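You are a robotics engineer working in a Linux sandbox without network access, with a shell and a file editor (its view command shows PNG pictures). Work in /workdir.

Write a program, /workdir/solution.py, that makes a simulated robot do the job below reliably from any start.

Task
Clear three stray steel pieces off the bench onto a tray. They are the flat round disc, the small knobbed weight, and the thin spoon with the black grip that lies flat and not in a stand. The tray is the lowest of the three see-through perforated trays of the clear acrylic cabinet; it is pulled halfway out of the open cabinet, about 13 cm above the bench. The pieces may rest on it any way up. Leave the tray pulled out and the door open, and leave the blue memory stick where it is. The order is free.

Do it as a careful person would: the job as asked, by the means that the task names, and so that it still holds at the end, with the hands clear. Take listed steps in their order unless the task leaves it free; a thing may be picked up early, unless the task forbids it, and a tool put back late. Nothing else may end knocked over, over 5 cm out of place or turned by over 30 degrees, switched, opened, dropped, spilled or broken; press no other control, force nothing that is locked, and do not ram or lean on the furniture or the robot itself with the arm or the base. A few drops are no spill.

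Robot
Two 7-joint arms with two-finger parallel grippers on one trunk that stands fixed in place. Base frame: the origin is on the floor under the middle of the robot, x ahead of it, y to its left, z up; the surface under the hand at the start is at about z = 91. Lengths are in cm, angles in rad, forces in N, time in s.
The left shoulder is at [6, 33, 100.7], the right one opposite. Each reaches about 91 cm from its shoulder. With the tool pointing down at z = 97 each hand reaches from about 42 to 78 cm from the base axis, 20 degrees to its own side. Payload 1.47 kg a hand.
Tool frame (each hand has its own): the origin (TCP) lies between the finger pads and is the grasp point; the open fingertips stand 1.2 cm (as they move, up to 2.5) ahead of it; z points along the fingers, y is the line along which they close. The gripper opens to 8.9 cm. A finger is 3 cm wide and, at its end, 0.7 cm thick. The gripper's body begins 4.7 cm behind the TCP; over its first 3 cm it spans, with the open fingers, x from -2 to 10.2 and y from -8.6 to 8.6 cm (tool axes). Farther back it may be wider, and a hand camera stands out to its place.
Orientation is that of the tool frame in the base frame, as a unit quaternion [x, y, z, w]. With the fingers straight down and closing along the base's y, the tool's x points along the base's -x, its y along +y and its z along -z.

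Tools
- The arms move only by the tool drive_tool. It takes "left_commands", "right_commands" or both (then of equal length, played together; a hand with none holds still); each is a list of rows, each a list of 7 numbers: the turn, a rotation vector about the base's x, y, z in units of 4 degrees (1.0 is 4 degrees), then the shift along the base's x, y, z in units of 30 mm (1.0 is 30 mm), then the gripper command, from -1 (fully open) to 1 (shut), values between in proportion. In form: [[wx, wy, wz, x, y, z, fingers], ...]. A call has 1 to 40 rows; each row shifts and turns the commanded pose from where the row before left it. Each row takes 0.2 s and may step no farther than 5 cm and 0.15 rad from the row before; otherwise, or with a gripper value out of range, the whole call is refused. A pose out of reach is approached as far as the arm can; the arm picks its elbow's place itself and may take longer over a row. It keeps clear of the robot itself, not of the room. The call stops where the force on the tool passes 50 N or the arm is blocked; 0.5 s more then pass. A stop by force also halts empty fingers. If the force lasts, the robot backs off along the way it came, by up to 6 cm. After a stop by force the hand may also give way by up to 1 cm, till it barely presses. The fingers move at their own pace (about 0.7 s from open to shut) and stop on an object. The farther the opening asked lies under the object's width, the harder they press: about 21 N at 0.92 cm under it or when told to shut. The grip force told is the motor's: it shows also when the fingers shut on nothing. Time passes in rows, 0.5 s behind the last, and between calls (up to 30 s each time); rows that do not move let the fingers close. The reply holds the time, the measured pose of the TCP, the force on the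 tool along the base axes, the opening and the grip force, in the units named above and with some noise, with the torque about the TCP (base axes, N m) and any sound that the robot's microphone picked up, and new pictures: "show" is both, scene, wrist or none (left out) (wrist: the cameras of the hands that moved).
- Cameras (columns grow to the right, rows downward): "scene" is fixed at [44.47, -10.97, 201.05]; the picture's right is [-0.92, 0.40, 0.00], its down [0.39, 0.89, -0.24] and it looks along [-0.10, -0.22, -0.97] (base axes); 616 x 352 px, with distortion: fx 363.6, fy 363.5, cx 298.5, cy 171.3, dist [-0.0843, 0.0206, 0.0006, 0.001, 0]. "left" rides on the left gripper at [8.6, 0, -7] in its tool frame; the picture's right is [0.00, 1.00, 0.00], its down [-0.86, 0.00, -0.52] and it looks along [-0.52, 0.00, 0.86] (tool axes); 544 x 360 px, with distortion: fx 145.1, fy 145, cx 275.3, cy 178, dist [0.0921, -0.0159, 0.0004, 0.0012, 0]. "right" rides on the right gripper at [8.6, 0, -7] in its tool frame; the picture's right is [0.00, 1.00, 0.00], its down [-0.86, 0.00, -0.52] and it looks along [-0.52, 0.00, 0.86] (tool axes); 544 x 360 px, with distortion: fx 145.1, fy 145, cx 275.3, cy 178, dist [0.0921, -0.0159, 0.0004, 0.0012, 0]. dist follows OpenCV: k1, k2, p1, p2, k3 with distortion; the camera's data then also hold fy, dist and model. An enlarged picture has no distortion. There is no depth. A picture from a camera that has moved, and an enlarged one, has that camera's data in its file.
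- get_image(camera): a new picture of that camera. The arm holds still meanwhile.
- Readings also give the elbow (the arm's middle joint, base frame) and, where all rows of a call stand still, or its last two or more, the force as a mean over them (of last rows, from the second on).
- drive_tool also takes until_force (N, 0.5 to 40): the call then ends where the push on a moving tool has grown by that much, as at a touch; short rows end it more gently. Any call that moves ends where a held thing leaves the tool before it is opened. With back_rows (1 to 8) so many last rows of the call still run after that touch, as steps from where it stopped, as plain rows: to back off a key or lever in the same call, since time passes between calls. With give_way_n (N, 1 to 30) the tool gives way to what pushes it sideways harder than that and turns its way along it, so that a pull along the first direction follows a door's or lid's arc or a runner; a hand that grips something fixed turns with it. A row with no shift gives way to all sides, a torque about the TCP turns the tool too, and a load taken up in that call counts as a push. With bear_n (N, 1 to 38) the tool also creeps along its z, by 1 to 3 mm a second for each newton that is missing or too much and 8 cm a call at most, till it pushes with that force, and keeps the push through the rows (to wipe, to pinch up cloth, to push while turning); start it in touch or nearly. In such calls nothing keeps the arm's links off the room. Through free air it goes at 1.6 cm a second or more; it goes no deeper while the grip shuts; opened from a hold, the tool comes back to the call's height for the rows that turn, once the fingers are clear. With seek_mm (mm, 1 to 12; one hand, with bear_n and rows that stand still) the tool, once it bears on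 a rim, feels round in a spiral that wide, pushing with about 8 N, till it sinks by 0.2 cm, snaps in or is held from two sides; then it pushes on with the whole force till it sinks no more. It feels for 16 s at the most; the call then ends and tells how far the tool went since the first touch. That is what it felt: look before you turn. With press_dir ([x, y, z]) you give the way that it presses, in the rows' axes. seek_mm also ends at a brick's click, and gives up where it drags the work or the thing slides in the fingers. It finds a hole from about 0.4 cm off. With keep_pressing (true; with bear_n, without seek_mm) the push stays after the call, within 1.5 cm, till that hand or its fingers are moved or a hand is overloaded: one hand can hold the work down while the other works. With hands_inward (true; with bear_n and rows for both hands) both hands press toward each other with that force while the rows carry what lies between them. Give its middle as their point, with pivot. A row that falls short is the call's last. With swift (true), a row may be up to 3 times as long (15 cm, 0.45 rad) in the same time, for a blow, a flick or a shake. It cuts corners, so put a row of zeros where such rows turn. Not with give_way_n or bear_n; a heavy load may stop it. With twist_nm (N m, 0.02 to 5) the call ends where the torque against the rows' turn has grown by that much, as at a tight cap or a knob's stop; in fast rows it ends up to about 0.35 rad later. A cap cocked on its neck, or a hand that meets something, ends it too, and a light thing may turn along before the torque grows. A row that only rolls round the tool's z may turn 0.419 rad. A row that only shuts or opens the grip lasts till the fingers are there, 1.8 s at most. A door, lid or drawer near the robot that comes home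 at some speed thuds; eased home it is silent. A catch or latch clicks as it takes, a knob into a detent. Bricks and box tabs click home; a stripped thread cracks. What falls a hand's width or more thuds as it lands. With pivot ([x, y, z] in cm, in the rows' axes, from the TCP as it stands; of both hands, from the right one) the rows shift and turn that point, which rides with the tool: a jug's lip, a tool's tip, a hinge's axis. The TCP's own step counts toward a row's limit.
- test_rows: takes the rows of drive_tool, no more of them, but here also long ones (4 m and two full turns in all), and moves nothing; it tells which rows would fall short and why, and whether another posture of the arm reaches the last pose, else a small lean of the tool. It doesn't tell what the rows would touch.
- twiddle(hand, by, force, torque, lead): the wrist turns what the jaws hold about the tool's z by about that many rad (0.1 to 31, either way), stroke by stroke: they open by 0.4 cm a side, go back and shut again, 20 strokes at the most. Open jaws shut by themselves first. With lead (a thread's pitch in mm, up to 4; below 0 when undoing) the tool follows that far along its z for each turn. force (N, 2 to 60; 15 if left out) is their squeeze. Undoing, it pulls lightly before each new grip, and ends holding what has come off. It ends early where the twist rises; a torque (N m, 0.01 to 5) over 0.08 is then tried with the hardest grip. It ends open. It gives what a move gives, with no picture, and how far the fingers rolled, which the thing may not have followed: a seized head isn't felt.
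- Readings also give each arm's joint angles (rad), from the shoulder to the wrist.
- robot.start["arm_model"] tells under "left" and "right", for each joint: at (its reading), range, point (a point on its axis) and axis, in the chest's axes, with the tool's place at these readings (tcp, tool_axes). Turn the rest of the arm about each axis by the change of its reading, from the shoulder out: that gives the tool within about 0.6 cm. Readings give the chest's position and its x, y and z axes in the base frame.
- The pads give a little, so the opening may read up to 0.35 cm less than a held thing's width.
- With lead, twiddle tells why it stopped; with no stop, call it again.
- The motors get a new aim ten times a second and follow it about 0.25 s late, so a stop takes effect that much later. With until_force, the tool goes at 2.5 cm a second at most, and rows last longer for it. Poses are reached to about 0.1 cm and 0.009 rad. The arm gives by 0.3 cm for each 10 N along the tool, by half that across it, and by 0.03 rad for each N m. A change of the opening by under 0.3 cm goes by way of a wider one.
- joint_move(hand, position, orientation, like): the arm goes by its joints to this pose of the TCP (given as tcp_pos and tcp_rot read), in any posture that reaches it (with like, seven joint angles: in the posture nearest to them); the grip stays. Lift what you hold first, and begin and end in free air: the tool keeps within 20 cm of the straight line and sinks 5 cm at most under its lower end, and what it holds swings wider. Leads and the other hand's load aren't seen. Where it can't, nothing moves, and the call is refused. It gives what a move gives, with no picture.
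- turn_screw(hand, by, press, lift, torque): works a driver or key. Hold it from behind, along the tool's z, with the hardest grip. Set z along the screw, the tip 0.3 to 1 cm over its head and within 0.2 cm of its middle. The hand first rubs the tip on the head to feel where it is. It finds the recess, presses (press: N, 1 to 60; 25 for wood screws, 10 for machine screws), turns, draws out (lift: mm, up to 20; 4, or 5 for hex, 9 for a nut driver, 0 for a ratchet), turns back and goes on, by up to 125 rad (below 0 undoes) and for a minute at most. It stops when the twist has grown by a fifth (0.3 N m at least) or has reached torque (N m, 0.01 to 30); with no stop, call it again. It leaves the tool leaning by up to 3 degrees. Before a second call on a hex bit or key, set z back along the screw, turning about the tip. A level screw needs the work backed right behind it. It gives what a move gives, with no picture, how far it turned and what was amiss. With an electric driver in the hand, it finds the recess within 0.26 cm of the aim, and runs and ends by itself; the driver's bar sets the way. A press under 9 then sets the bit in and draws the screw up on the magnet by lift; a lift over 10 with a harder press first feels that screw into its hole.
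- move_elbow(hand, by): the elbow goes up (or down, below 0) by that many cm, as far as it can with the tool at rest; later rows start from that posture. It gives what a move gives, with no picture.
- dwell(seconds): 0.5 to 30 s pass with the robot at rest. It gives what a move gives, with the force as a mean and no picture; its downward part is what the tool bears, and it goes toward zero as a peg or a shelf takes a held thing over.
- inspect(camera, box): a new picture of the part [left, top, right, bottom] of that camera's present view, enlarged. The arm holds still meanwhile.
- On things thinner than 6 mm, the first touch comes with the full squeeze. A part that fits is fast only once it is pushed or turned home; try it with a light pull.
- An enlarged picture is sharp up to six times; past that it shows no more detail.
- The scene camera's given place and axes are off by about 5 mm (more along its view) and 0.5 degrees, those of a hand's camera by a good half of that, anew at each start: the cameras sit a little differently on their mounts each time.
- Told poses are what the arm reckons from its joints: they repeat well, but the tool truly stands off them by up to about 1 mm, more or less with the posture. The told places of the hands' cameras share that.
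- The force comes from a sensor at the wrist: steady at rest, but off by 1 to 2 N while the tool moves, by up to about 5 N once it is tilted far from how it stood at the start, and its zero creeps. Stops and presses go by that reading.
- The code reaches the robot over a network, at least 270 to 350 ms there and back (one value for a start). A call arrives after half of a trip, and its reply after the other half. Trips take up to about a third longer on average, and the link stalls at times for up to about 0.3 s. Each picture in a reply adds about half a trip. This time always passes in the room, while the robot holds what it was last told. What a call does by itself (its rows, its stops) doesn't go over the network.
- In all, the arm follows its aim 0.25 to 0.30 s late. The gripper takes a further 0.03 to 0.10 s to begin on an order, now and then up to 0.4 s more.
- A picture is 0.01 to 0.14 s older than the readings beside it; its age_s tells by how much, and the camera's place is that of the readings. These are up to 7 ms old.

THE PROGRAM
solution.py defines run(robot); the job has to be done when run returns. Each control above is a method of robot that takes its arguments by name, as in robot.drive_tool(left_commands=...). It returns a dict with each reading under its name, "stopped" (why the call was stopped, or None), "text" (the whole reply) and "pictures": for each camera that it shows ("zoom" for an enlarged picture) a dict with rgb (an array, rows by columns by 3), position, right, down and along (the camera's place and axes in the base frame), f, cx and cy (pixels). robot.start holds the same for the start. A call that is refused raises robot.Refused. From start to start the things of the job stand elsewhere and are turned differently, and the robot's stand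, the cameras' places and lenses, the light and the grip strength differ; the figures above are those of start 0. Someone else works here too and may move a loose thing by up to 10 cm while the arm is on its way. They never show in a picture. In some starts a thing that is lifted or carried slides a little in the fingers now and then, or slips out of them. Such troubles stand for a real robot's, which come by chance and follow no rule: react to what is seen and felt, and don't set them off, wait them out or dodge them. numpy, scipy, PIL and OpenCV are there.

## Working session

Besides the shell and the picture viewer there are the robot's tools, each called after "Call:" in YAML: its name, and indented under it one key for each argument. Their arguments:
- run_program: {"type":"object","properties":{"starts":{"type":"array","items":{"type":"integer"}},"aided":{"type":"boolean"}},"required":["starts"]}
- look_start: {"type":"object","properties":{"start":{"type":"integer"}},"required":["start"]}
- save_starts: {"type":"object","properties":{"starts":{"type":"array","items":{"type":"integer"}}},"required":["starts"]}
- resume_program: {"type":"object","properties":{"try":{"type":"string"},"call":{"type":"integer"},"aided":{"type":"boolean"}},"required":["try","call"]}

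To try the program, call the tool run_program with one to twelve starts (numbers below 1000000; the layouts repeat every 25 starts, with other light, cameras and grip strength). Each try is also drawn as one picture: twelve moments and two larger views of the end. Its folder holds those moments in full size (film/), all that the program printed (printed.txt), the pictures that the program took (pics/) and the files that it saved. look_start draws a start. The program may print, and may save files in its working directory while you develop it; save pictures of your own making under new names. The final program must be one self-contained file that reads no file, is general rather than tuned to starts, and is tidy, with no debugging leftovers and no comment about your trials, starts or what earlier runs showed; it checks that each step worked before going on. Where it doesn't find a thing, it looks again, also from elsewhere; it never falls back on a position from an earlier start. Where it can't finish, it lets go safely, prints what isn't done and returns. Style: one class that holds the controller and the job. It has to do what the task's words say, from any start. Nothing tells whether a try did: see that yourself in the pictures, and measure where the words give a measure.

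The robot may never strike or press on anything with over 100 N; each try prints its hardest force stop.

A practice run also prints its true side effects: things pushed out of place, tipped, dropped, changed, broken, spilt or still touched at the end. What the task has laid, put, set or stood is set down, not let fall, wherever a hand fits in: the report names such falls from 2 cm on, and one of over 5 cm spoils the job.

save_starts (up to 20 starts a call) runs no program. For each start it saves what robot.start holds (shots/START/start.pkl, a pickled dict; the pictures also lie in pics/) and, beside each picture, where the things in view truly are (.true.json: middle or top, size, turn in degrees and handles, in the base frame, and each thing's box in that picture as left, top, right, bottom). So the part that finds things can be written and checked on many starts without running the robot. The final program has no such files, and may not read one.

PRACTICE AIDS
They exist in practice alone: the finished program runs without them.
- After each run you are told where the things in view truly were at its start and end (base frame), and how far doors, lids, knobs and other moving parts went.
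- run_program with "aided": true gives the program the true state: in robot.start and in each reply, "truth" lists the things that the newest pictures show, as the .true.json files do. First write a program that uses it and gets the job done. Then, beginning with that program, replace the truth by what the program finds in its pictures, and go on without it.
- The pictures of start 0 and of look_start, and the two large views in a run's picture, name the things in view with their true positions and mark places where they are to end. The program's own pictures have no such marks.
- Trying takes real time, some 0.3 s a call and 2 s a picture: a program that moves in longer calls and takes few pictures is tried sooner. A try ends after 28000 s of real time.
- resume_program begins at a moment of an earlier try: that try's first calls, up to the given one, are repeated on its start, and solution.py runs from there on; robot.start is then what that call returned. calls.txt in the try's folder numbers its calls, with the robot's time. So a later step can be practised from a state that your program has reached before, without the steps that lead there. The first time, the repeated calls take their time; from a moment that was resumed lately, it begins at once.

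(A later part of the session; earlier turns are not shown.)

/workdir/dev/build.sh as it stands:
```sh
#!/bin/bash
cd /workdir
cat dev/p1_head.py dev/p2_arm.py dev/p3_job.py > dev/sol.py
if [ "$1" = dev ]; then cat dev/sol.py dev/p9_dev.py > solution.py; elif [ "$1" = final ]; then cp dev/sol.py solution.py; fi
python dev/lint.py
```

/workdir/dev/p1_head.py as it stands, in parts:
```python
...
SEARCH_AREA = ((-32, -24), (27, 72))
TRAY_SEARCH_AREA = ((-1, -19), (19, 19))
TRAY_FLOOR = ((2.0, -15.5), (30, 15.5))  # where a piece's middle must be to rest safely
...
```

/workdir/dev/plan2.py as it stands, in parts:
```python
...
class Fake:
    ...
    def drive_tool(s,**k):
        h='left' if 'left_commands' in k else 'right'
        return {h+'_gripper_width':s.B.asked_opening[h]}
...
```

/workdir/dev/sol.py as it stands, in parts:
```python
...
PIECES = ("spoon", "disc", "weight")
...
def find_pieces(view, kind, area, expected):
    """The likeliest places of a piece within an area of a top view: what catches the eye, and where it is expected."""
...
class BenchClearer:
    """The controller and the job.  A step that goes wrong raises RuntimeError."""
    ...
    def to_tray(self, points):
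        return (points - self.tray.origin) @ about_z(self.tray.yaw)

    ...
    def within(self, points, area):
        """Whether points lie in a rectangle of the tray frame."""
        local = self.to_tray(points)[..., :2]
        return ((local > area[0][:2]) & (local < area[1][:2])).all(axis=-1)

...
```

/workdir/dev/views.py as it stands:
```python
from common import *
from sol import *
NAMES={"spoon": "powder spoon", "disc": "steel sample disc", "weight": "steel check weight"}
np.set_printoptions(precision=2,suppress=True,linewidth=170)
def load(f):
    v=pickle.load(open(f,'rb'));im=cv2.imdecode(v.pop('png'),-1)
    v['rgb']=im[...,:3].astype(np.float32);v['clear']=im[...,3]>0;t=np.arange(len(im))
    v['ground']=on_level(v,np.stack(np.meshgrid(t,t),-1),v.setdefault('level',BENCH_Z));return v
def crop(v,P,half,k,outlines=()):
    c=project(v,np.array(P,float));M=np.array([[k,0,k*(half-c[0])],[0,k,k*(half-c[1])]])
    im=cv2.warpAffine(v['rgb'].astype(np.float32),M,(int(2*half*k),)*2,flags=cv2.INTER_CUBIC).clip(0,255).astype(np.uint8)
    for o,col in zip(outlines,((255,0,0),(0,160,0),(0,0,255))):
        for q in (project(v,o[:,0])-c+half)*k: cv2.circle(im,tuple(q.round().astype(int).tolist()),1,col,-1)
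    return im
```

Call:
run_program:
  starts: [412,413,414,415,416,417,418,419,420,421,423,424]

```text
start 412: the program ran to its end; ended at 286 s after 137 calls; force stops 0; side effects: none; picture: runs/030_start412/film.png
truly, at the start (base frame, cm): powder spoon middle [53.0, -8.0, 92.4], turned 91.0 degrees; lower acrylic shelf top [82.2, -13.4, 104.2], turned -94.0 degrees; steel sample disc middle [46.3, 36.1, 91.4], turned -8.0 degrees; steel check weight middle [59.5, 19.6, 93.0], turned -101.0 degrees; acrylic cabinet door middle [60.5, -33.9, 116.3], turned to 100.0 degrees (shut 0.0, open 100.0); blue memory stick middle [68.0, 17.8, 91.5], turned -90.0 degrees
truly, at the end (base frame, cm): powder spoon middle [74.9, -2.4, 105.6], turned -173.0 degrees; lower acrylic shelf top [82.2, -13.4, 104.2], turned -94.0 degrees; steel sample disc middle [74.6, -9.8, 104.6], turned -12.0 degrees; steel check weight middle [70.0, -16.9, 106.2], turned 153.0 degrees; acrylic cabinet door middle [60.5, -33.9, 116.3], turned to 100.0 degrees (shut 0.0, open 100.0)
truly, parts that move: acrylic cabinet door turns from 0 (shut) to 100 (open) degrees: 100 at the start, 100 to 100 on the way, 100 at the end; lower acrylic tray slides from 0 (shut) to 170 (open) mm: 170 at the start, 170 to 170 on the way, 170 at the end; middle acrylic tray slides from 0 (shut) to 170 (open) mm: 0 at the start, 0 to 0 on the way, 0 at the end; top acrylic tray slides from 0 (shut) to 170 (open) mm: 0 at the start, 0 to 0 on the way, 0 at the end; balance power key slides from 0 (shut) to 2 (open) mm: -0 at the start, -0 to -0 on the way, -0 at the end; balance tare key slides from 0 (shut) to 2 (open) mm: -0 at the start, -0 to -0 on the way, -0 at the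 end; balance calibrate key slides from 0 (shut) to 2 (open) mm: -0 at the start, -0 to -0 on the way, -0 at the end; balance print key slides from 0 (shut) to 2 (open) mm: -0 at the start, -0 to -0 on the way, -0 at the end
Looking again: the weight has slid in the fingers
All three pieces are on the tray.

start 413: the program ran to its end; ended at 283 s after 137 calls; force stops 0; side effects: none; picture: runs/030_start413/film.png
truly, at the start (base frame, cm): powder spoon middle [58.0, -8.0, 92.4], turned 91.0 degrees; lower acrylic shelf top [87.2, -13.4, 104.2], turned -94.0 degrees; steel sample disc middle [59.2, 21.8, 91.4], turned -88.0 degrees; steel check weight middle [49.5, -2.5, 93.0], turned 146.0 degrees; acrylic cabinet door middle [65.5, -33.9, 116.3], turned to 100.0 degrees (shut 0.0, open 100.0)
truly, at the end (base frame, cm): powder spoon middle [80.1, -1.2, 105.6], turned 176.0 degrees; lower acrylic shelf top [87.2, -13.4, 104.2], turned -94.0 degrees; steel sample disc middle [77.6, -9.7, 104.6], turned -151.0 degrees; steel check weight middle [75.2, -17.0, 106.2], turned 158.0 degrees; acrylic cabinet door middle [65.5, -33.9, 116.3], turned to 100.0 degrees (shut 0.0, open 100.0)
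truly, parts that move: acrylic cabinet door turns from 0 (shut) to 100 (open) degrees: 100 at the start, 100 to 100 on the way, 100 at the end; lower acrylic tray slides from 0 (shut) to 170 (open) mm: 170 at the start, 170 to 170 on the way, 170 at the end; top acrylic tray slides from 0 (shut) to 170 (open) mm: 0 at the start, 0 to 0 on the way, 0 at the end; middle acrylic tray slides from 0 (shut) to 170 (open) mm: 0 at the start, 0 to 0 on the way, 0 at the end; balance power key slides from 0 (shut) to 2 (open) mm: -0 at the start, -0 to -0 on the way, -0 at the end; balance tare key slides from 0 (shut) to 2 (open) mm: -0 at the start, -0 to -0 on the way, -0 at the end; balance calibrate key slides from 0 (shut) to 2 (open) mm: -0 at the start, -0 to -0 on the way, -0 at the end; balance front door slides from 0 (shut) to 160 (open) mm: 0 at the start, 0 to 0 on the way, 0 at the end
Looking again: the fingers missed the weight
All three pieces are on the tray.

start 414: the program ran to its end; ended at 294 s after 141 calls; force stops 0; side effects: none; picture: runs/030_start414/film.png
truly, at the start (base frame, cm): powder spoon middle [43.0, -18.0, 92.4], turned 91.0 degrees; lower acrylic shelf top [72.2, -23.4, 104.2], turned -94.0 degrees; steel sample disc middle [67.7, 1.0, 91.4], turned 4.0 degrees; steel check weight middle [54.3, -19.9, 93.0], turned 92.0 degrees; acrylic cabinet door middle [50.5, -43.9, 116.3], turned to 100.0 degrees (shut 0.0, open 100.0); blue memory stick middle [58.0, 7.8, 91.5], turned -90.0 degrees; lower acrylic tray middle [71.4, -23.4, 103.9], slid to 17.0 (shut 0.0, open 17.0)
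truly, at the end (base frame, cm): powder spoon middle [61.2, -14.7, 105.6], turned 23.0 degrees; lower acrylic shelf top [72.2, -23.4, 104.2], turned -94.0 degrees; steel sample disc middle [67.3, -17.9, 104.6], turned 45.0 degrees; steel check weight middle [60.2, -27.3, 106.2], turned 88.0 degrees; acrylic cabinet door middle [50.5, -43.9, 116.3], turned to 100.0 degrees (shut 0.0, open 100.0)
truly, parts that move: acrylic cabinet door turns from 0 (shut) to 100 (open) degrees: 100 at the start, 100 to 100 on the way, 100 at the end; lower acrylic tray slides from 0 (shut) to 170 (open) mm: 170 at the start, 170 to 170 on the way, 170 at the end; balance front door slides from 0 (shut) to 160 (open) mm: 0 at the start, 0 to 0 on the way, 0 at the end; top acrylic tray slides from 0 (shut) to 170 (open) mm: 0 at the start, 0 to 0 on the way, 0 at the end; middle acrylic tray slides from 0 (shut) to 170 (open) mm: 0 at the start, 0 to 0 on the way, 0 at the end; green water tap turns from 0 (shut) to 180 (open) degrees: 0 at the start, 0 to 0 on the way, 0 at the end; weighing pan slides from 0 (shut) to 3 (open) mm: 0 at the start, 0 to 0 on the way, 0 at the end; balance far door slides from 0 (shut) to 160 (open) mm: 0 at the start, 0 to 0 on the way, 0 at the end
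Looking again: no free way for the right arm
All three pieces are on the tray.

start 415: the program ran to its end; ended at 278 s after 141 calls; force stops 0; side effects: none; picture: runs/030_start415/film.png
truly, at the start (base frame, cm): powder spoon middle [71.4, 3.5, 92.4], turned 136.0 degrees; lower acrylic shelf top [95.9, 20.4, 104.2], turned -49.0 degrees; steel sample disc middle [70.3, 41.9, 91.4], turned 44.0 degrees; steel check weight middle [73.1, 27.0, 93.0], turned -29.0 degrees
truly, at the end (base frame, cm): powder spoon middle [82.1, 24.1, 105.6], turned -139.0 degrees; lower acrylic shelf top [95.9, 20.4, 104.2], turned -49.0 degrees; steel sample disc middle [86.6, 16.4, 104.6], turned 25.0 degrees; steel check weight middle [89.9, 9.3, 106.2], turned -13.0 degrees; balance front door middle [33.4, 71.6, 109.9], slid to 0.0 (shut 0.0, open 16.0); glass funnel middle [39.5, 78.9, 118.2], turned -45.0 degrees; black funnel holder middle [39.5, 78.9, 122.7], turned -45.0 degrees; balance power key middle [48.2, 61.7, 95.9], slid to -0.0 (shut 0.0, open 0.2); glass vial middle [39.5, 78.9, 103.4], turned -45.0 degrees; balance tare key middle [51.1, 64.5, 95.9], slid to -0.0 (shut 0.0, open 0.2)
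truly, parts that move: balance front door slides from 0 (shut) to 160 (open) mm: 0 at the start, 0 to 0 on the way, 0 at the end; balance power key slides from 0 (shut) to 2 (open) mm: -0 at the start, -0 to -0 on the way, -0 at the end; balance tare key slides from 0 (shut) to 2 (open) mm: -0 at the start, -0 to -0 on the way, -0 at the end; acrylic cabinet door turns from 0 (shut) to 100 (open) degrees: 100 at the start, 100 to 100 on the way, 100 at the end; lower acrylic tray slides from 0 (shut) to 170 (open) mm: 170 at the start, 170 to 170 on the way, 170 at the end; middle acrylic tray slides from 0 (shut) to 170 (open) mm: 0 at the start, 0 to 0 on the way, 0 at the end; top acrylic tray slides from 0 (shut) to 170 (open) mm: 0 at the start, 0 to 0 on the way, 0 at the end; balance calibrate key slides from 0 (shut) to 2 (open) mm: -0 at the start, -0 to -0 on the way, -0 at the end
Looking again: the fingers missed the weight
All three pieces are on the tray.

start 416: the program ran to its end; ended at 281 s after 133 calls; force stops 0; side effects: none; picture: runs/030_start416/film.png
truly, at the start (base frame, cm): powder spoon middle [58.0, 2.0, 92.4], turned 91.0 degrees; lower acrylic shelf top [87.2, -3.4, 104.2], turned -94.0 degrees; steel sample disc middle [66.1, 18.2, 91.4], turned 46.0 degrees; steel check weight middle [51.3, 10.7, 93.0], turned -110.0 degrees; acrylic cabinet door middle [65.5, -23.9, 116.3], turned to 100.0 degrees (shut 0.0, open 100.0)
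truly, at the end (base frame, cm): powder spoon middle [79.7, 7.5, 105.6], turned -173.0 degrees; lower acrylic shelf top [87.2, -3.4, 104.2], turned -94.0 degrees; steel sample disc middle [77.6, 0.3, 104.6], turned 72.0 degrees; steel check weight middle [75.0, -7.2, 106.2], turned -134.0 degrees; acrylic cabinet door middle [65.5, -23.9, 116.3], turned to 100.0 degrees (shut 0.0, open 100.0)
truly, parts that move: acrylic cabinet door turns from 0 (shut) to 100 (open) degrees: 100 at the start, 100 to 100 on the way, 100 at the end; lower acrylic tray slides from 0 (shut) to 170 (open) mm: 170 at the start, 170 to 170 on the way, 170 at the end; middle acrylic tray slides from 0 (shut) to 170 (open) mm: 0 at the start, 0 to 0 on the way, 0 at the end; top acrylic tray slides from 0 (shut) to 170 (open) mm: 0 at the start, 0 to 0 on the way, 0 at the end; balance power key slides from 0 (shut) to 2 (open) mm: -0 at the start, -0 to -0 on the way, -0 at the end; balance tare key slides from 0 (shut) to 2 (open) mm: -0 at the start, -0 to -0 on the way, -0 at the end; balance calibrate key slides from 0 (shut) to 2 (open) mm: -0 at the start, -0 to -0 on the way, -0 at the end
Looking again: the fingers missed the weight
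All three pieces are on the tray.

start 417: the program ran to its end; ended at 367 s after 156 calls; force stops 0; side effects: none; picture: runs/030_start417/film.png
truly, at the start (base frame, cm): powder spoon middle [38.9, -36.1, 92.4], turned 46.0 degrees; lower acrylic shelf top [55.8, -60.6, 104.2], turned -139.0 degrees; steel sample disc middle [71.6, 2.4, 91.4], turned 136.0 degrees; steel check weight middle [60.0, -3.9, 93.0], turned -130.0 degrees; acrylic cabinet door middle [25.9, -59.7, 116.3], turned to 100.0 degrees (shut 0.0, open 100.0); lower acrylic tray middle [55.2, -60.0, 103.9], slid to 17.0 (shut 0.0, open 17.0)
truly, at the end (base frame, cm): powder spoon middle [61.0, -46.9, 105.6], turned -73.0 degrees; lower acrylic shelf top [55.8, -60.6, 104.2], turned -139.0 degrees; steel sample disc middle [50.3, -49.7, 104.6], turned 18.0 degrees; steel check weight middle [44.8, -54.8, 106.2], turned -134.0 degrees; acrylic cabinet door middle [25.9, -59.7, 116.3], turned to 100.0 degrees (shut 0.0, open 100.0); lower acrylic tray middle [55.2, -60.0, 103.9], slid to 16.96 (shut 0.0, open 17.0)
truly, parts that move: acrylic cabinet door turns from 0 (shut) to 100 (open) degrees: 100 at the start, 100 to 100 on the way, 100 at the end; lower acrylic tray slides from 0 (shut) to 170 (open) mm: 170 at the start, 169.6 to 170 on the way, 169.6 at the end; middle acrylic tray slides from 0 (shut) to 170 (open) mm: 0 at the start, 0 to 0 on the way, 0 at the end; top acrylic tray slides from 0 (shut) to 170 (open) mm: 0 at the start, 0 to 0 on the way, 0 at the end; balance power key slides from 0 (shut) to 2 (open) mm: -0 at the start, -0 to -0 on the way, -0 at the end; balance tare key slides from 0 (shut) to 2 (open) mm: -0 at the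 start, -0 to -0 on the way, -0 at the end; green water tap turns from 0 (shut) to 180 (open) degrees: 0 at the start, 0 to 0 on the way, 0 at the end; balance front door slides from 0 (shut) to 160 (open) mm: 0 at the start, 0 to 0 on the way, 0 at the end
Looking again: stopped in row 11 (right hand): the held thing left the tool; the commanded pose is now the measured one
All three pieces are on the tray.

start 418: the program ran to its end; ended at 237 s after 115 calls; force stops 0; side effects: none; picture: runs/030_start418/film.png
truly, at the start (base frame, cm): powder spoon middle [38.0, -13.0, 92.4], turned 91.0 degrees; lower acrylic shelf top [67.2, -18.4, 104.2], turned -94.0 degrees; steel sample disc middle [29.0, 22.2, 91.4], turned -176.0 degrees; steel check weight middle [60.8, 3.4, 93.0], turned 83.0 degrees; acrylic cabinet door middle [45.5, -38.9, 116.3], turned to 100.0 degrees (shut 0.0, open 100.0); blue memory stick middle [53.0, 12.8, 91.5], turned -90.0 degrees; lower acrylic tray middle [66.4, -18.4, 103.9], slid to 17.0 (shut 0.0, open 17.0)
truly, at the end (base frame, cm): powder spoon middle [59.4, -5.8, 105.6], turned 12.0 degrees; lower acrylic shelf top [67.9, -18.5, 104.2], turned -94.0 degrees; steel sample disc middle [58.4, -14.6, 104.6], turned -124.0 degrees; steel check weight middle [56.0, -22.3, 106.2], turned 93.0 degrees; acrylic cabinet door middle [45.5, -38.9, 116.3], turned to 100.0 degrees (shut 0.0, open 100.0); balance front door middle [59.2, 62.0, 109.9], slid to 0.0 (shut 0.0, open 16.0)
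truly, parts that move: acrylic cabinet door turns from 0 (shut) to 100 (open) degrees: 100 at the start, 100 to 100 on the way, 100 at the end; lower acrylic tray slides from 0 (shut) to 170 (open) mm: 170 at the start, 163.3 to 170 on the way, 163.4 at the end; top acrylic tray slides from 0 (shut) to 170 (open) mm: 0 at the start, 0 to 0 on the way, 0 at the end; middle acrylic tray slides from 0 (shut) to 170 (open) mm: 0 at the start, 0 to 0 on the way, 0 at the end; balance power key slides from 0 (shut) to 2 (open) mm: -0 at the start, -0 to -0 on the way, -0 at the end; balance tare key slides from 0 (shut) to 2 (open) mm: -0 at the start, -0 to -0 on the way, -0 at the end; balance front door slides from 0 (shut) to 160 (open) mm: 0 at the start, 0 to 0 on the way, 0 at the end; balance calibrate key slides from 0 (shut) to 2 (open) mm: -0 at the start, -0 to -0 on the way, -0 at the end
All three pieces are on the tray.

start 419: the program ran to its end; ended at 1541 s after 917 calls; force stops 0; side effects: none; picture: runs/030_start419/film.png
truly, at the start (base frame, cm): powder spoon middle [58.0, -3.0, 92.4], turned 91.0 degrees; lower acrylic shelf top [87.2, -8.4, 104.2], turned -94.0 degrees; steel sample disc middle [50.2, 5.1, 91.4], turned 84.0 degrees; steel check weight middle [71.0, 31.2, 93.0], turned -114.0 degrees; acrylic cabinet door middle [65.5, -28.9, 116.3], turned to 100.0 degrees (shut 0.0, open 100.0)
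truly, at the end (base frame, cm): powder spoon middle [85.1, 1.4, 105.6], turned -161.0 degrees; lower acrylic shelf top [87.2, -8.4, 104.2], turned -94.0 degrees; steel sample disc middle [75.6, -7.2, 104.6], turned -11.0 degrees; steel check weight middle [75.1, -12.3, 106.2], turned -98.0 degrees; acrylic cabinet door middle [65.5, -28.9, 116.3], turned to 100.0 degrees (shut 0.0, open 100.0)
truly, parts that move: acrylic cabinet door turns from 0 (shut) to 100 (open) degrees: 100 at the start, 100 to 100 on the way, 100 at the end; lower acrylic tray slides from 0 (shut) to 170 (open) mm: 170 at the start, 170 to 170 on the way, 170 at the end; middle acrylic tray slides from 0 (shut) to 170 (open) mm: 0 at the start, 0 to 0 on the way, 0 at the end; top acrylic tray slides from 0 (shut) to 170 (open) mm: 0 at the start, 0 to 0 on the way, 0 at the end; balance power key slides from 0 (shut) to 2 (open) mm: -0 at the start, -0 to -0 on the way, -0 at the end; balance front door slides from 0 (shut) to 160 (open) mm: 0 at the start, 0 to 0 on the way, 0 at the end; balance tare key slides from 0 (shut) to 2 (open) mm: -0 at the start, -0 to -0 on the way, -0 at the end; balance calibrate key slides from 0 (shut) to 2 (open) mm: -0 at the start, -0 to -0 on the way, -0 at the end
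Looking again: stopped in row 8 (left hand): the held thing left the tool; the commanded pose is now the measured one
Not done: not seen on the tray: spoon.

start 420: the program ran to its end; ended at 303 s after 140 calls; force stops 0; side effects: none; picture: runs/030_start420/film.png
truly, at the start (base frame, cm): powder spoon middle [58.0, -3.0, 92.4], turned 91.0 degrees; lower acrylic shelf top [87.2, -8.4, 104.2], turned -94.0 degrees; steel sample disc middle [47.8, 22.0, 91.4], turned -57.0 degrees; steel check weight middle [72.6, 13.8, 93.0], turned -84.0 degrees; acrylic cabinet door middle [65.5, -28.9, 116.3], turned to 100.0 degrees (shut 0.0, open 100.0)
truly, at the end (base frame, cm): powder spoon middle [79.7, 2.8, 105.6], turned -173.0 degrees; lower acrylic shelf top [87.2, -8.4, 104.2], turned -94.0 degrees; steel sample disc middle [75.8, -7.5, 104.6], turned -153.0 degrees; steel check weight middle [75.1, -12.3, 106.2], turned -99.0 degrees; acrylic cabinet door middle [65.5, -28.9, 116.3], turned to 100.0 degrees (shut 0.0, open 100.0)
truly, parts that move: acrylic cabinet door turns from 0 (shut) to 100 (open) degrees: 100 at the start, 100 to 100 on the way, 100 at the end; lower acrylic tray slides from 0 (shut) to 170 (open) mm: 170 at the start, 169.9 to 170 on the way, 169.9 at the end; middle acrylic tray slides from 0 (shut) to 170 (open) mm: 0 at the start, 0 to 0 on the way, 0 at the end; top acrylic tray slides from 0 (shut) to 170 (open) mm: 0 at the start, 0 to 0 on the way, 0 at the end; balance power key slides from 0 (shut) to 2 (open) mm: -0 at the start, -0 to -0 on the way, -0 at the end; balance tare key slides from 0 (shut) to 2 (open) mm: -0 at the start, -0 to -0 on the way, -0 at the end; green water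 tap turns from 0 (shut) to 180 (open) degrees: 0 at the start, 0 to 0 on the way, 0 at the end
Looking again: stopped in row 12 (left hand): the held thing left the tool; the commanded pose is now the measured one
All three pieces are on the tray.

start 421: the program ran to its end; ended at 236 s after 114 calls; force stops 0; side effects: none; picture: runs/030_start421/film.png
truly, at the start (base frame, cm): powder spoon middle [38.9, -36.1, 92.4], turned 46.0 degrees; lower acrylic shelf top [55.8, -60.6, 104.2], turned -139.0 degrees; steel sample disc middle [79.3, -27.2, 91.4], turned 175.0 degrees; steel check weight middle [56.4, -42.3, 93.0], turned 137.0 degrees; acrylic cabinet door middle [25.9, -59.7, 116.3], turned to 100.0 degrees (shut 0.0, open 100.0)
truly, at the end (base frame, cm): powder spoon middle [61.1, -46.7, 105.6], turned -51.0 degrees; lower acrylic shelf top [55.8, -60.6, 104.2], turned -139.0 degrees; steel sample disc middle [51.9, -51.2, 104.6], turned -160.0 degrees; steel check weight middle [46.1, -56.0, 106.2], turned 123.0 degrees; acrylic cabinet door middle [25.9, -59.7, 116.3], turned to 100.0 degrees (shut 0.0, open 100.0); lower acrylic tray middle [55.2, -60.0, 103.9], slid to 17.0 (shut 0.0, open 17.0)
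truly, parts that move: acrylic cabinet door turns from 0 (shut) to 100 (open) degrees: 100 at the start, 100 to 100 on the way, 100 at the end; lower acrylic tray slides from 0 (shut) to 170 (open) mm: 170 at the start, 170 to 170 on the way, 170 at the end; middle acrylic tray slides from 0 (shut) to 170 (open) mm: 0 at the start, 0 to 0 on the way, 0 at the end; top acrylic tray slides from 0 (shut) to 170 (open) mm: 0 at the start, 0 to 0 on the way, 0 at the end; balance power key slides from 0 (shut) to 2 (open) mm: -0 at the start, -0 to -0 on the way, -0 at the end; balance tare key slides from 0 (shut) to 2 (open) mm: -0 at the start, -0 to -0 on the way, -0 at the end; balance calibrate key slides from 0 (shut) to 2 (open) mm: -0 at the start, -0 to -0 on the way, -0 at the end; balance print key slides from 0 (shut) to 2 (open) mm: -0 at the start, -0 to -0 on the way, -0 at the end
All three pieces are on the tray.

start 423: the program ran to its end; ended at 222 s after 107 calls; force stops 0; side effects: none; picture: runs/030_start423/film.png
truly, at the start (base frame, cm): powder spoon middle [58.0, -8.0, 92.4], turned 91.0 degrees; lower acrylic shelf top [87.2, -13.4, 104.2], turned -94.0 degrees; steel sample disc middle [57.1, 10.1, 91.4], turned -141.0 degrees; steel check weight middle [59.5, 25.6, 93.0], turned -111.0 degrees; acrylic cabinet door middle [65.5, -33.9, 116.3], turned to 100.0 degrees (shut 0.0, open 100.0)
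truly, at the end (base frame, cm): powder spoon middle [80.1, -0.8, 105.6], turned 177.0 degrees; lower acrylic shelf top [87.2, -13.4, 104.2], turned -94.0 degrees; steel sample disc middle [77.9, -7.0, 104.6], turned 155.0 degrees; steel check weight middle [75.3, -16.7, 106.2], turned 171.0 degrees; acrylic cabinet door middle [65.5, -33.9, 116.3], turned to 100.0 degrees (shut 0.0, open 100.0)
truly, parts that move: acrylic cabinet door turns from 0 (shut) to 100 (open) degrees: 100 at the start, 100 to 100 on the way, 100 at the end; lower acrylic tray slides from 0 (shut) to 170 (open) mm: 170 at the start, 169.9 to 170 on the way, 169.9 at the end; middle acrylic tray slides from 0 (shut) to 170 (open) mm: 0 at the start, 0 to 0 on the way, 0 at the end; top acrylic tray slides from 0 (shut) to 170 (open) mm: 0 at the start, 0 to 0 on the way, 0 at the end; balance power key slides from 0 (shut) to 2 (open) mm: -0 at the start, -0 to -0 on the way, -0 at the end; balance tare key slides from 0 (shut) to 2 (open) mm: -0 at the start, -0 to -0 on the way, -0 at the end; balance calibrate key slides from 0 (shut) to 2 (open) mm: -0 at the start, -0 to -0 on the way, -0 at the end; balance print key slides from 0 (shut) to 2 (open) mm: -0 at the start, -0 to -0 on the way, -0 at the end
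All three pieces are on the tray.

start 424: the program ran to its end; ended at 271 s after 131 calls; force stops 0; side effects: none; picture: runs/030_start424/film.png
truly, at the start (base frame, cm): powder spoon middle [35.4, -39.6, 92.4], turned 46.0 degrees; lower acrylic shelf top [52.2, -64.1, 104.2], turned -139.0 degrees; steel sample disc middle [77.9, -23.6, 91.4], turned -171.0 degrees; steel check weight middle [41.9, -39.0, 93.0], turned -143.0 degrees; acrylic cabinet door middle [22.3, -63.2, 116.3], turned to 100.0 degrees (shut 0.0, open 100.0); lower acrylic tray middle [51.7, -63.5, 103.9], slid to 17.0 (shut 0.0, open 17.0)
truly, at the end (base frame, cm): powder spoon middle [59.2, -51.8, 105.6], turned -71.0 degrees; lower acrylic shelf top [52.2, -64.1, 104.2], turned -139.0 degrees; steel sample disc middle [47.0, -53.0, 104.6], turned 127.0 degrees; steel check weight middle [41.2, -57.8, 106.2], turned 123.0 degrees; acrylic cabinet door middle [22.3, -63.2, 116.3], turned to 100.0 degrees (shut 0.0, open 100.0)
truly, parts that move: acrylic cabinet door turns from 0 (shut) to 100 (open) degrees: 100 at the start, 100 to 100 on the way, 100 at the end; lower acrylic tray slides from 0 (shut) to 170 (open) mm: 170 at the start, 169.9 to 170 on the way, 169.9 at the end; top acrylic tray slides from 0 (shut) to 170 (open) mm: 0 at the start, 0 to 0 on the way, 0 at the end; middle acrylic tray slides from 0 (shut) to 170 (open) mm: 0 at the start, 0 to 0 on the way, 0 at the end; balance power key slides from 0 (shut) to 2 (open) mm: -0 at the start, -0 to -0 on the way, -0 at the end; balance tare key slides from 0 (shut) to 2 (open) mm: -0 at the start, -0 to -0 on the way, -0 at the end; balance calibrate key slides from 0 (shut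) to 2 (open) mm: -0 at the start, -0 to -0 on the way, -0 at the end; balance print key slides from 0 (shut) to 2 (open) mm: -0 at the start, -0 to -0 on the way, -0 at the end
Looking again: the fingers missed the disc
All three pieces are on the tray.
```

View /workdir/runs/030_start418/film.png

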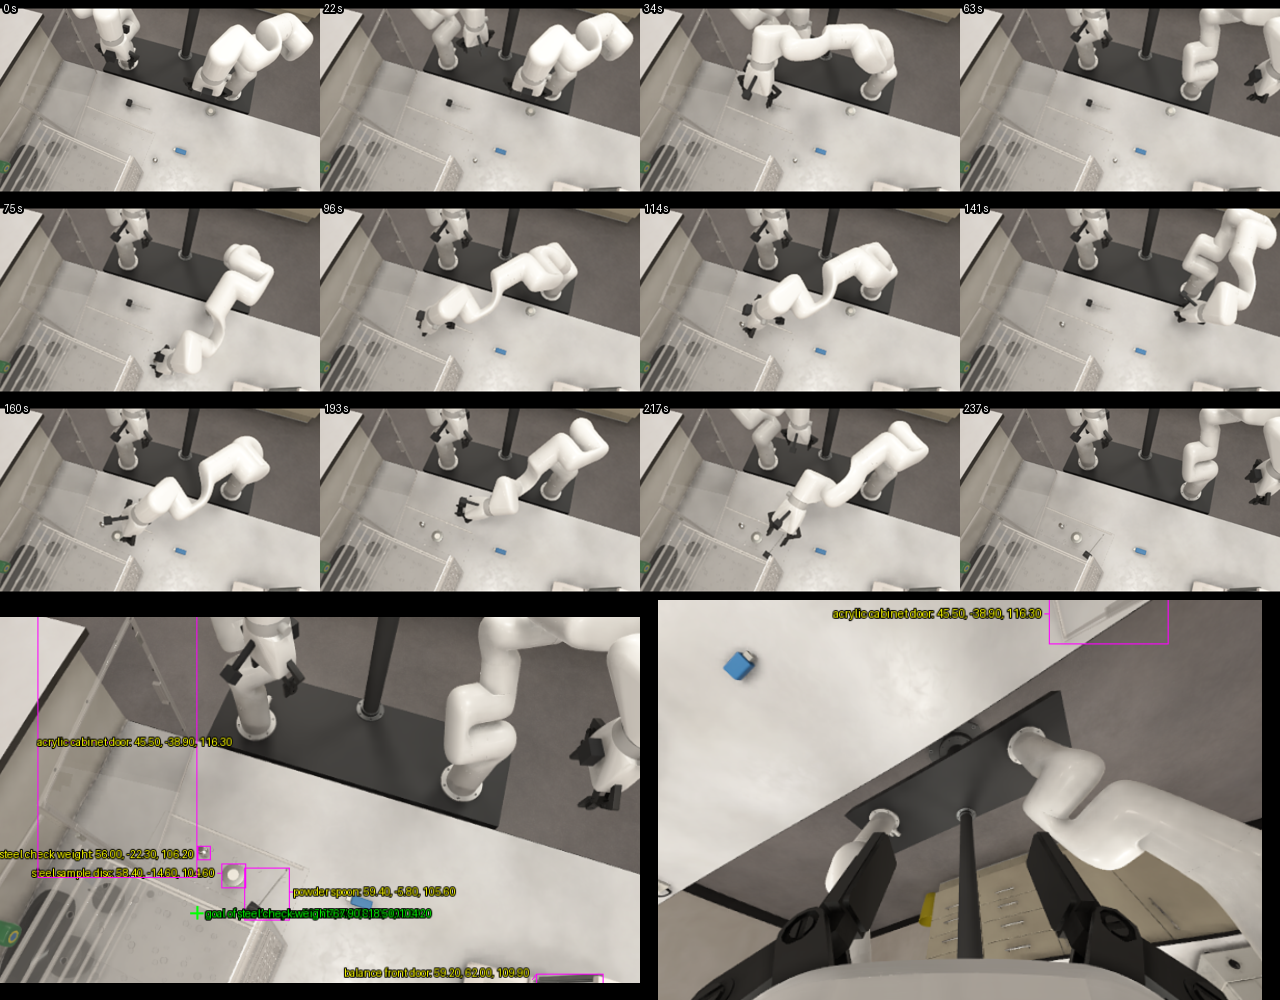

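View /workdir/runs/030_start419/film.png

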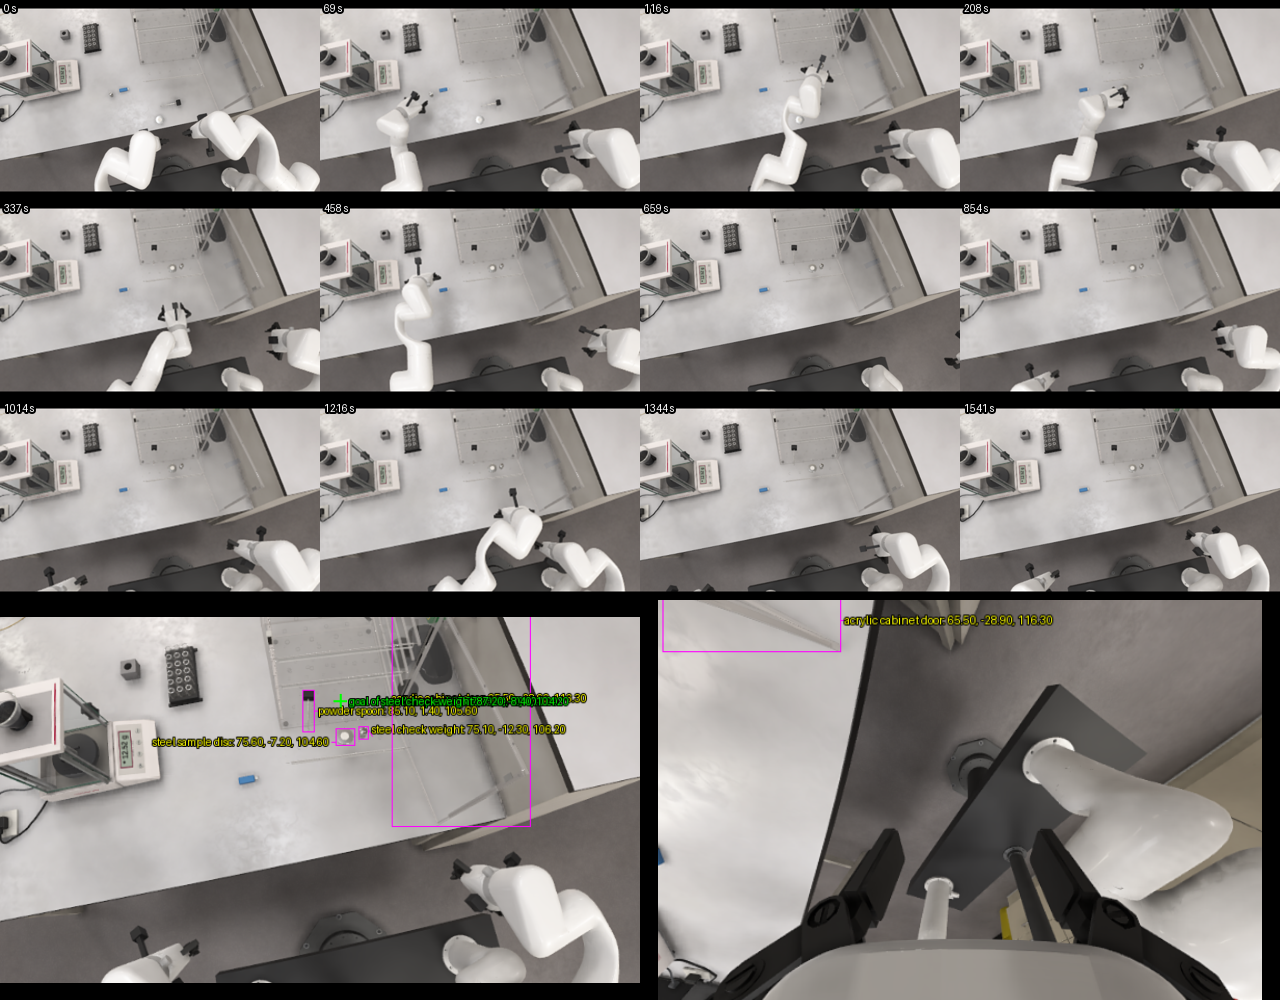

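```bash
cd /workdir; grep -v inspect runs/030_start418/calls.txt | awk '{printf "%s:%s:%s ", $1,$2,substr($4,1,1)}'
```

```text
1:0.3:g 11:16.2:j 12:18.1:j 13:20.0:j 14:22.0:j 15:23.9:j 16:26.0:j 17:28.0:j 18:30.1:j 19:32.1:j 20:32.5:g 25:37.3:j 26:39.4:j 27:41.5:j 28:41.8:g 38:62.9:d 39:65.4:j 40:67.1:j 41:67.5:g 43:75.0:d 44:76.9:d 45:79.2:d 46:84.5:d 47:86.0:d 48:90.5:d 49:94.7:d 50:96.5:d 51:98.6:d 52:100.3:d 53:105.6:d 54:106.0:g 56:113.6:d 57:115.6:j 58:117.5:j 59:119.5:j 60:121.4:j 61:123.3:j 62:125.3:j 63:125.6:g 65:132.2:d 66:134.0:d 67:135.9:d 68:141.2:d 69:144.7:d 70:148.8:d 71:153.1:d 72:154.8:d 73:159.9:d 74:160.2:g 76:166.2:d 77:168.2:j 78:170.4:j 79:170.7:g 81:182.2:d 82:183.9:d 83:186.4:d 84:191.4:d 85:193.2:d 86:197.2:d 87:201.2:d 88:203.0:d 89:205.3:d 90:206.9:d 91:212.3:d 92:212.6:g 94:216.9:j 95:218.2:d 96:220.0:j 97:221.7:j 98:222.0:g 103:226.7:j 104:229.0:j 105:231.0:j 106:231.3:g 
```

```bash
cd /workdir; cat > solution.py <<'EOF'
def run(robot):
    def show(r):
        T = r["truth"]
        T = T.get("things", []) if isinstance(T, dict) else T
        print([(t["name"][-6:], t.get("centre") or t.get("top"), t.get("tilt")) for t in T if t["name"] in ("powder spoon", "lower acrylic shelf", "steel check weight")])
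    r = robot.dwell(seconds=0.5)
    print(r["left_tcp_pos"], r["left_tcp_rot"], r["left_ft_force"], r["left_gripper_width"])
    show(robot.get_image(camera="scene"))
    robot.get_image(camera="left")
    for k in range(10):
        r = robot.drive_tool(left_commands=[[0, 0, 0, 0, 0, -0.07, 1]] * 2)
        print(r["left_tcp_pos"][2], r["left_ft_force"], r["left_moment"], r["left_gripper_width"], end=" ")
        show(robot.get_image(camera="scene"))
EOF
```

```text
(no output)
```

Call:
resume_program:
  try: "030_start418"
  call: 86
  aided: true

```text
start 418: the program ran to its end; ended at 218 s after 23 calls; force stops 0; side effects: spoon small is still touched; picture: runs/031_start418/film.png
truly, at the start (base frame, cm): powder spoon middle [38.0, -13.0, 92.4], turned 91.0 degrees; lower acrylic shelf top [67.2, -18.4, 104.2], turned -94.0 degrees; steel sample disc middle [29.0, 22.2, 91.4], turned -176.0 degrees; steel check weight middle [60.8, 3.4, 93.0], turned 83.0 degrees; acrylic cabinet door middle [45.5, -38.9, 116.3], turned to 100.0 degrees (shut 0.0, open 100.0); blue memory stick middle [53.0, 12.8, 91.5], turned -90.0 degrees; lower acrylic tray middle [66.4, -18.4, 103.9], slid to 17.0 (shut 0.0, open 17.0)
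truly, at the end (base frame, cm): powder spoon middle [59.5, -5.8, 105.6], turned 85.0 degrees; lower acrylic shelf top [67.9, -18.5, 104.2], turned -94.0 degrees; steel sample disc middle [58.4, -14.6, 104.6], turned -124.0 degrees; steel check weight middle [56.0, -22.3, 106.2], turned 93.0 degrees; lower acrylic tray middle [67.1, -18.4, 103.9], slid to 16.35 (shut 0.0, open 17.0); middle acrylic tray middle [83.4, -19.6, 116.1], slid to 0.0 (shut 0.0, open 17.0); clear acrylic cabinet middle [84.2, -19.6, 116.0], turned -94.0 degrees; blue memory stick middle [53.0, 12.8, 91.5], turned -90.0 degrees; top acrylic tray middle [83.4, -19.6, 127.9], slid to 0.0 (shut 0.0, open 17.0); acrylic cabinet door middle [45.5, -38.9, 116.3], turned to 100.0 degrees (shut 0.0, open 100.0); black dust blower middle [71.5, -42.8, 98.0], turned -90.0 degrees; glass vial middle [85.9, 26.5, 94.2], turned -16.0 degrees; glass vial middle [89.2, 26.5, 94.2], turned 95.0 degrees
truly, parts that move: acrylic cabinet door turns from 0 (shut) to 100 (open) degrees: 100 at the start, 100 to 100 on the way, 100 at the end; lower acrylic tray slides from 0 (shut) to 170 (open) mm: 170 at the start, 163.3 to 170 on the way, 163.5 at the end; top acrylic tray slides from 0 (shut) to 170 (open) mm: 0 at the start, 0 to 0 on the way, 0 at the end; middle acrylic tray slides from 0 (shut) to 170 (open) mm: 0 at the start, 0 to 0 on the way, 0 at the end; balance power key slides from 0 (shut) to 2 (open) mm: -0 at the start, -0 to -0 on the way, -0 at the end; balance tare key slides from 0 (shut) to 2 (open) mm: -0 at the start, -0 to -0 on the way, -0 at the end; balance front door slides from 0 (shut) to 160 (open) mm: 0 at the start, 0 to 0 on the way, 0 at the end; balance calibrate key slides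 from 0 (shut) to 2 (open) mm: -0 at the start, -0 to -0 on the way, -0 at the end
[63.98, -7.36, 111.33] [0.874, -0.15, 0.455, 0.077] [1.1, -0.3, -0.9] 3.2
[(' spoon', [59.9, -6.0, 106.6], 72), (' shelf', [67.9, -18.5, 104.2], None), ('weight', [56.0, -22.3, 106.2], 0)]
110.99 [1.8, -0.6, 0.8] [0.02, 0.15, -0.01] 3.2 [(' spoon', [59.8, -6.0, 106.3], 73), (' shelf', [67.9, -18.5, 104.2], None), ('weight', [56.0, -22.3, 106.2], 0)]
110.5 [1.8, -0.4, 0.7] [0.02, 0.14, -0.03] 3.2 [(' spoon', [59.7, -5.9, 106.1], 76), (' shelf', [67.9, -18.5, 104.2], None), ('weight', [56.0, -22.3, 106.2], 0)]
110.15 [1.5, -0.3, 0.4] [0.02, 0.09, -0.03] 3.2 [(' spoon', [59.6, -5.9, 105.9], 78), (' shelf', [67.9, -18.5, 104.2], None), ('weight', [56.0, -22.3, 106.2], 0)]
109.69 [1.6, -0.7, 0.3] [0.06, 0.12, 0.01] 3.2 [(' spoon', [59.5, -5.9, 105.7], 80), (' shelf', [67.9, -18.5, 104.2], None), ('weight', [56.0, -22.3, 106.2], 0)]
109.27 [1.7, -1.0, 0.6] [0.04, 0.17, 0.04] 3.2 [(' spoon', [59.5, -5.8, 105.5], 82), (' shelf', [67.9, -18.5, 104.2], None), ('weight', [56.0, -22.3, 106.2], 0)]
108.8 [1.6, -0.3, 0.6] [0.02, 0.13, -0.03] 3.2 [(' spoon', [59.5, -5.8, 105.2], 85), (' shelf', [67.9, -18.5, 104.2], None), ('weight', [56.0, -22.3, 106.2], 0)]
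108.78 [1.2, 0.0, 4.1] [0.07, 0.09, -0.01] 3.2 [(' spoon', [59.5, -5.8, 105.2], 85), (' shelf', [67.9, -18.5, 104.2], None), ('weight', [56.0, -22.3, 106.2], 0)]
108.75 [1.8, 0.0, 7.5] [0.11, 0.05, 0.0] 3.2 [(' spoon', [59.5, -5.8, 105.3], 85), (' shelf', [67.9, -18.5, 104.2], None), ('weight', [56.0, -22.3, 106.2], 0)]
108.55 [3.1, -0.9, 9.4] [0.07, 0.02, 0.01] 3.2 [(' spoon', [59.5, -5.8, 105.6], 90), (' shelf', [67.9, -18.5, 104.2], None), ('weight', [56.0, -22.3, 106.2], 0)]
108.53 [3.1, -1.4, 12.6] [0.09, -0.06, 0.03] 3.2 [(' spoon', [59.5, -5.8, 105.6], 90), (' shelf', [67.9, -18.5, 104.2], None), ('weight', [56.0, -22.3, 106.2], 0)]
```

```bash
cd /workdir; sed -i 's/range(10)/range(0)/' solution.py
```

```text
(no output)
```

Call:
resume_program:
  try: "030_start418"
  call: 85
  aided: true

```text
start 418: the program ran to its end; ended at 196 s after 3 calls; force stops 0; side effects: spoon small is still touched; picture: runs/032_start418/film.png
truly, at the start (base frame, cm): powder spoon middle [38.0, -13.0, 92.4], turned 91.0 degrees; lower acrylic shelf top [67.2, -18.4, 104.2], turned -94.0 degrees; steel sample disc middle [29.0, 22.2, 91.4], turned -176.0 degrees; steel check weight middle [60.8, 3.4, 93.0], turned 83.0 degrees; acrylic cabinet door middle [45.5, -38.9, 116.3], turned to 100.0 degrees (shut 0.0, open 100.0); blue memory stick middle [53.0, 12.8, 91.5], turned -90.0 degrees; lower acrylic tray middle [66.4, -18.4, 103.9], slid to 17.0 (shut 0.0, open 17.0)
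truly, at the end (base frame, cm): powder spoon middle [41.2, -5.4, 98.2], turned 44.0 degrees; lower acrylic shelf top [67.2, -18.4, 104.2], turned -94.0 degrees; steel sample disc middle [57.8, -14.5, 104.6], turned -124.0 degrees; steel check weight middle [55.4, -22.3, 106.2], turned 93.0 degrees; lower acrylic tray middle [66.4, -18.4, 103.9], slid to 17.0 (shut 0.0, open 17.0); blue memory stick middle [53.0, 12.8, 91.5], turned -90.0 degrees; acrylic cabinet door middle [45.5, -38.9, 116.3], turned to 100.0 degrees (shut 0.0, open 100.0); black dust blower middle [71.5, -42.8, 98.0], turned -90.0 degrees
truly, parts that move: acrylic cabinet door turns from 0 (shut) to 100 (open) degrees: 100 at the start, 100 to 100 on the way, 100 at the end; lower acrylic tray slides from 0 (shut) to 170 (open) mm: 170 at the start, 170 to 170 on the way, 170 at the end; top acrylic tray slides from 0 (shut) to 170 (open) mm: 0 at the start, 0 to 0 on the way, 0 at the end; middle acrylic tray slides from 0 (shut) to 170 (open) mm: 0 at the start, 0 to 0 on the way, 0 at the end; balance power key slides from 0 (shut) to 2 (open) mm: -0 at the start, -0 to -0 on the way, -0 at the end; balance tare key slides from 0 (shut) to 2 (open) mm: -0 at the start, -0 to -0 on the way, -0 at the end; balance front door slides from 0 (shut) to 160 (open) mm: 0 at the start, 0 to 0 on the way, 0 at the end; balance calibrate key slides from 0 (shut) to 2 (open) mm: -0 at the start, -0 to -0 on the way, -0 at the end
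[41.99, -9.7, 99.86] [0.679, -0.571, 0.351, 0.299] [0.9, 0.5, -1.6] 3.2
[(' spoon', [41.2, -5.4, 98.2], 90), (' shelf', [67.2, -18.4, 104.2], None), ('weight', [55.4, -22.3, 106.2], 0)]
```

```bash
cd /workdir; cp dev/solution_final_d.py solution.py; grep -h "~ powder spoon" runs/0[12]*/log.txt | python -c "
import sys,re
from collections import Counter
c=Counter()
for l in sys.stdin:
    b=eval(re.findall(r'\[[^\]]*\]',l)[1]);t=l.split()[-2]
    if 94<b[2]<104 and t!='None': c[int(t)]+=1
print(sorted(c.items()))"
```

```text
[(80, 1), (81, 1), (82, 1), (83, 2), (84, 2), (85, 3), (86, 3), (87, 6), (88, 5), (89, 2), (90, 117), (91, 12), (138, 1), (180, 3)]
```

```bash
cd /workdir; export OMP_NUM_THREADS=1 OPENBLAS_NUM_THREADS=1; cat > dev/e4.py <<'EOF'
from views import *
import glob,time
def job(v):
    B=BenchClearer.__new__(BenchClearer);B.tray=v['tray'];B.pieces={};B.stick=None;return B
t0=time.time();n=0;R=[]
for f in sorted(glob.glob('/workdir/runs/02[68]_start*/view*b.pkl'))[::-1]:
    v=load(f)
    if v['tray'] is None: continue
    B=job(v);area=v['clear']&B.within(v['ground'],((19,-19),(28,19)));n+=1
    for k in PIECES:
        for p in find_pieces(v,k,area,None): R.append((round(p.score,2),k,p.rest,f[-15:-4],v['camera'][0],B.to_tray(p.origin)[:2].round().tolist()))
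    if time.time()-t0>500: break
print(n,len(R))
for r in sorted(R)[::-1][:14]: print(r)
EOF
python dev/e4.py
```

```text
101 34
(0.15, 'spoon', 'flat', '219/view12b', 'r', [26.0, -13.0])
(0.11, 'disc', 'flat', '324/view10b', 'r', [19.0, -18.0])
(0.1, 'spoon', 'flat', '305/view02b', 'l', [25.0, -13.0])
(0.1, 'spoon', 'flat', '220/view02b', 'r', [25.0, -13.0])
(0.09, 'spoon', 'flat', '331/view02b', 'r', [24.0, -13.0])
(0.09, 'spoon', 'flat', '322/view02b', 'l', [25.0, -13.0])
(0.09, 'spoon', 'flat', '213/view02b', 'r', [25.0, -14.0])
(0.09, 'disc', 'flat', '314/view12b', 'r', [19.0, -18.0])
(0.06, 'spoon', 'on edge', '331/view17b', 'l', [25.0, -13.0])
(0.06, 'spoon', 'flat', '331/view11b', 'r', [23.0, -13.0])
(0.06, 'spoon', 'flat', '331/view02b', 'r', [26.0, -13.0])
(0.06, 'spoon', 'flat', '313/view11b', 'r', [24.0, -13.0])
(0.06, 'spoon', 'flat', '219/view02b', 'r', [25.0, -14.0])
(0.06, 'disc', 'flat', '325/view02b', 'r', [19.0, -17.0])
```

```bash
cd /workdir; sed -i 's/^TRAY_SEARCH_AREA = ((-1, -19), (19, 19))/TRAY_SEARCH_AREA = ((-1, -19), (22, 19))/' dev/p1_head.py; grep -n "^TRAY_SEARCH" dev/p1_head.py; dev/build.sh dev; grep -v inspect runs/030_start419/calls.txt | sed -n 55,90p | awk '{printf "%s:%s:%s ", $1,$2,substr($4,1,1)}'
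```

```text
52:TRAY_SEARCH_AREA = ((-1, -19), (22, 19))
long lines 0
94:198.3:d 95:200.9:d 96:205.9:d 97:207.6:d 98:212.1:d 99:216.9:d 100:218.8:d 101:221.4:d 102:222.8:d 103:227.9:d 104:228.3:g 106:236.2:j 107:237.4:d 108:239.5:j 109:241.3:j 110:243.8:j 111:245.4:j 112:245.8:g 114:254.3:d 115:256.0:d 116:258.2:d 117:263.3:d 118:265.2:d 119:269.3:d 120:273.8:d 121:275.6:d 122:280.9:d 123:281.2:g 125:284.2:j 126:286.1:j 127:287.6:j 128:289.3:j 129:290.9:j 130:291.3:g 135:296.3:j 136:298.7:j 
```

Call:
resume_program:
  try: "030_start419"
  call: 92
  aided: true

```text
start 419: the program ran to its end; ended at 383 s after 98 calls; force stops 0; side effects: none; picture: runs/033_start419/film.png
truly, at the start (base frame, cm): powder spoon middle [58.0, -3.0, 92.4], turned 91.0 degrees; lower acrylic shelf top [87.2, -8.4, 104.2], turned -94.0 degrees; steel sample disc middle [50.2, 5.1, 91.4], turned 84.0 degrees; steel check weight middle [71.0, 31.2, 93.0], turned -114.0 degrees; acrylic cabinet door middle [65.5, -28.9, 116.3], turned to 100.0 degrees (shut 0.0, open 100.0)
truly, at the end (base frame, cm): powder spoon middle [78.0, -3.1, 105.6], turned 8.0 degrees; lower acrylic shelf top [87.2, -8.4, 104.2], turned -94.0 degrees; steel sample disc middle [75.5, -7.2, 104.6], turned 5.0 degrees; steel check weight middle [75.1, -12.3, 106.2], turned -98.0 degrees; acrylic cabinet door middle [65.5, -28.9, 116.3], turned to 100.0 degrees (shut 0.0, open 100.0)
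truly, parts that move: acrylic cabinet door turns from 0 (shut) to 100 (open) degrees: 100 at the start, 100 to 100 on the way, 100 at the end; lower acrylic tray slides from 0 (shut) to 170 (open) mm: 170 at the start, 170 to 170 on the way, 170 at the end; middle acrylic tray slides from 0 (shut) to 170 (open) mm: 0 at the start, 0 to 0 on the way, 0 at the end; top acrylic tray slides from 0 (shut) to 170 (open) mm: 0 at the start, 0 to 0 on the way, 0 at the end; balance power key slides from 0 (shut) to 2 (open) mm: -0 at the start, -0 to -0 on the way, -0 at the end; balance front door slides from 0 (shut) to 160 (open) mm: 0 at the start, 0 to 0 on the way, 0 at the end; balance tare key slides from 0 (shut) to 2 (open) mm: -0 at the start, -0 to -0 on the way, -0 at the end; balance calibrate key slides from 0 (shut) to 2 (open) mm: -0 at the start, -0 to -0 on the way, -0 at the end
All three pieces are on the tray.
```

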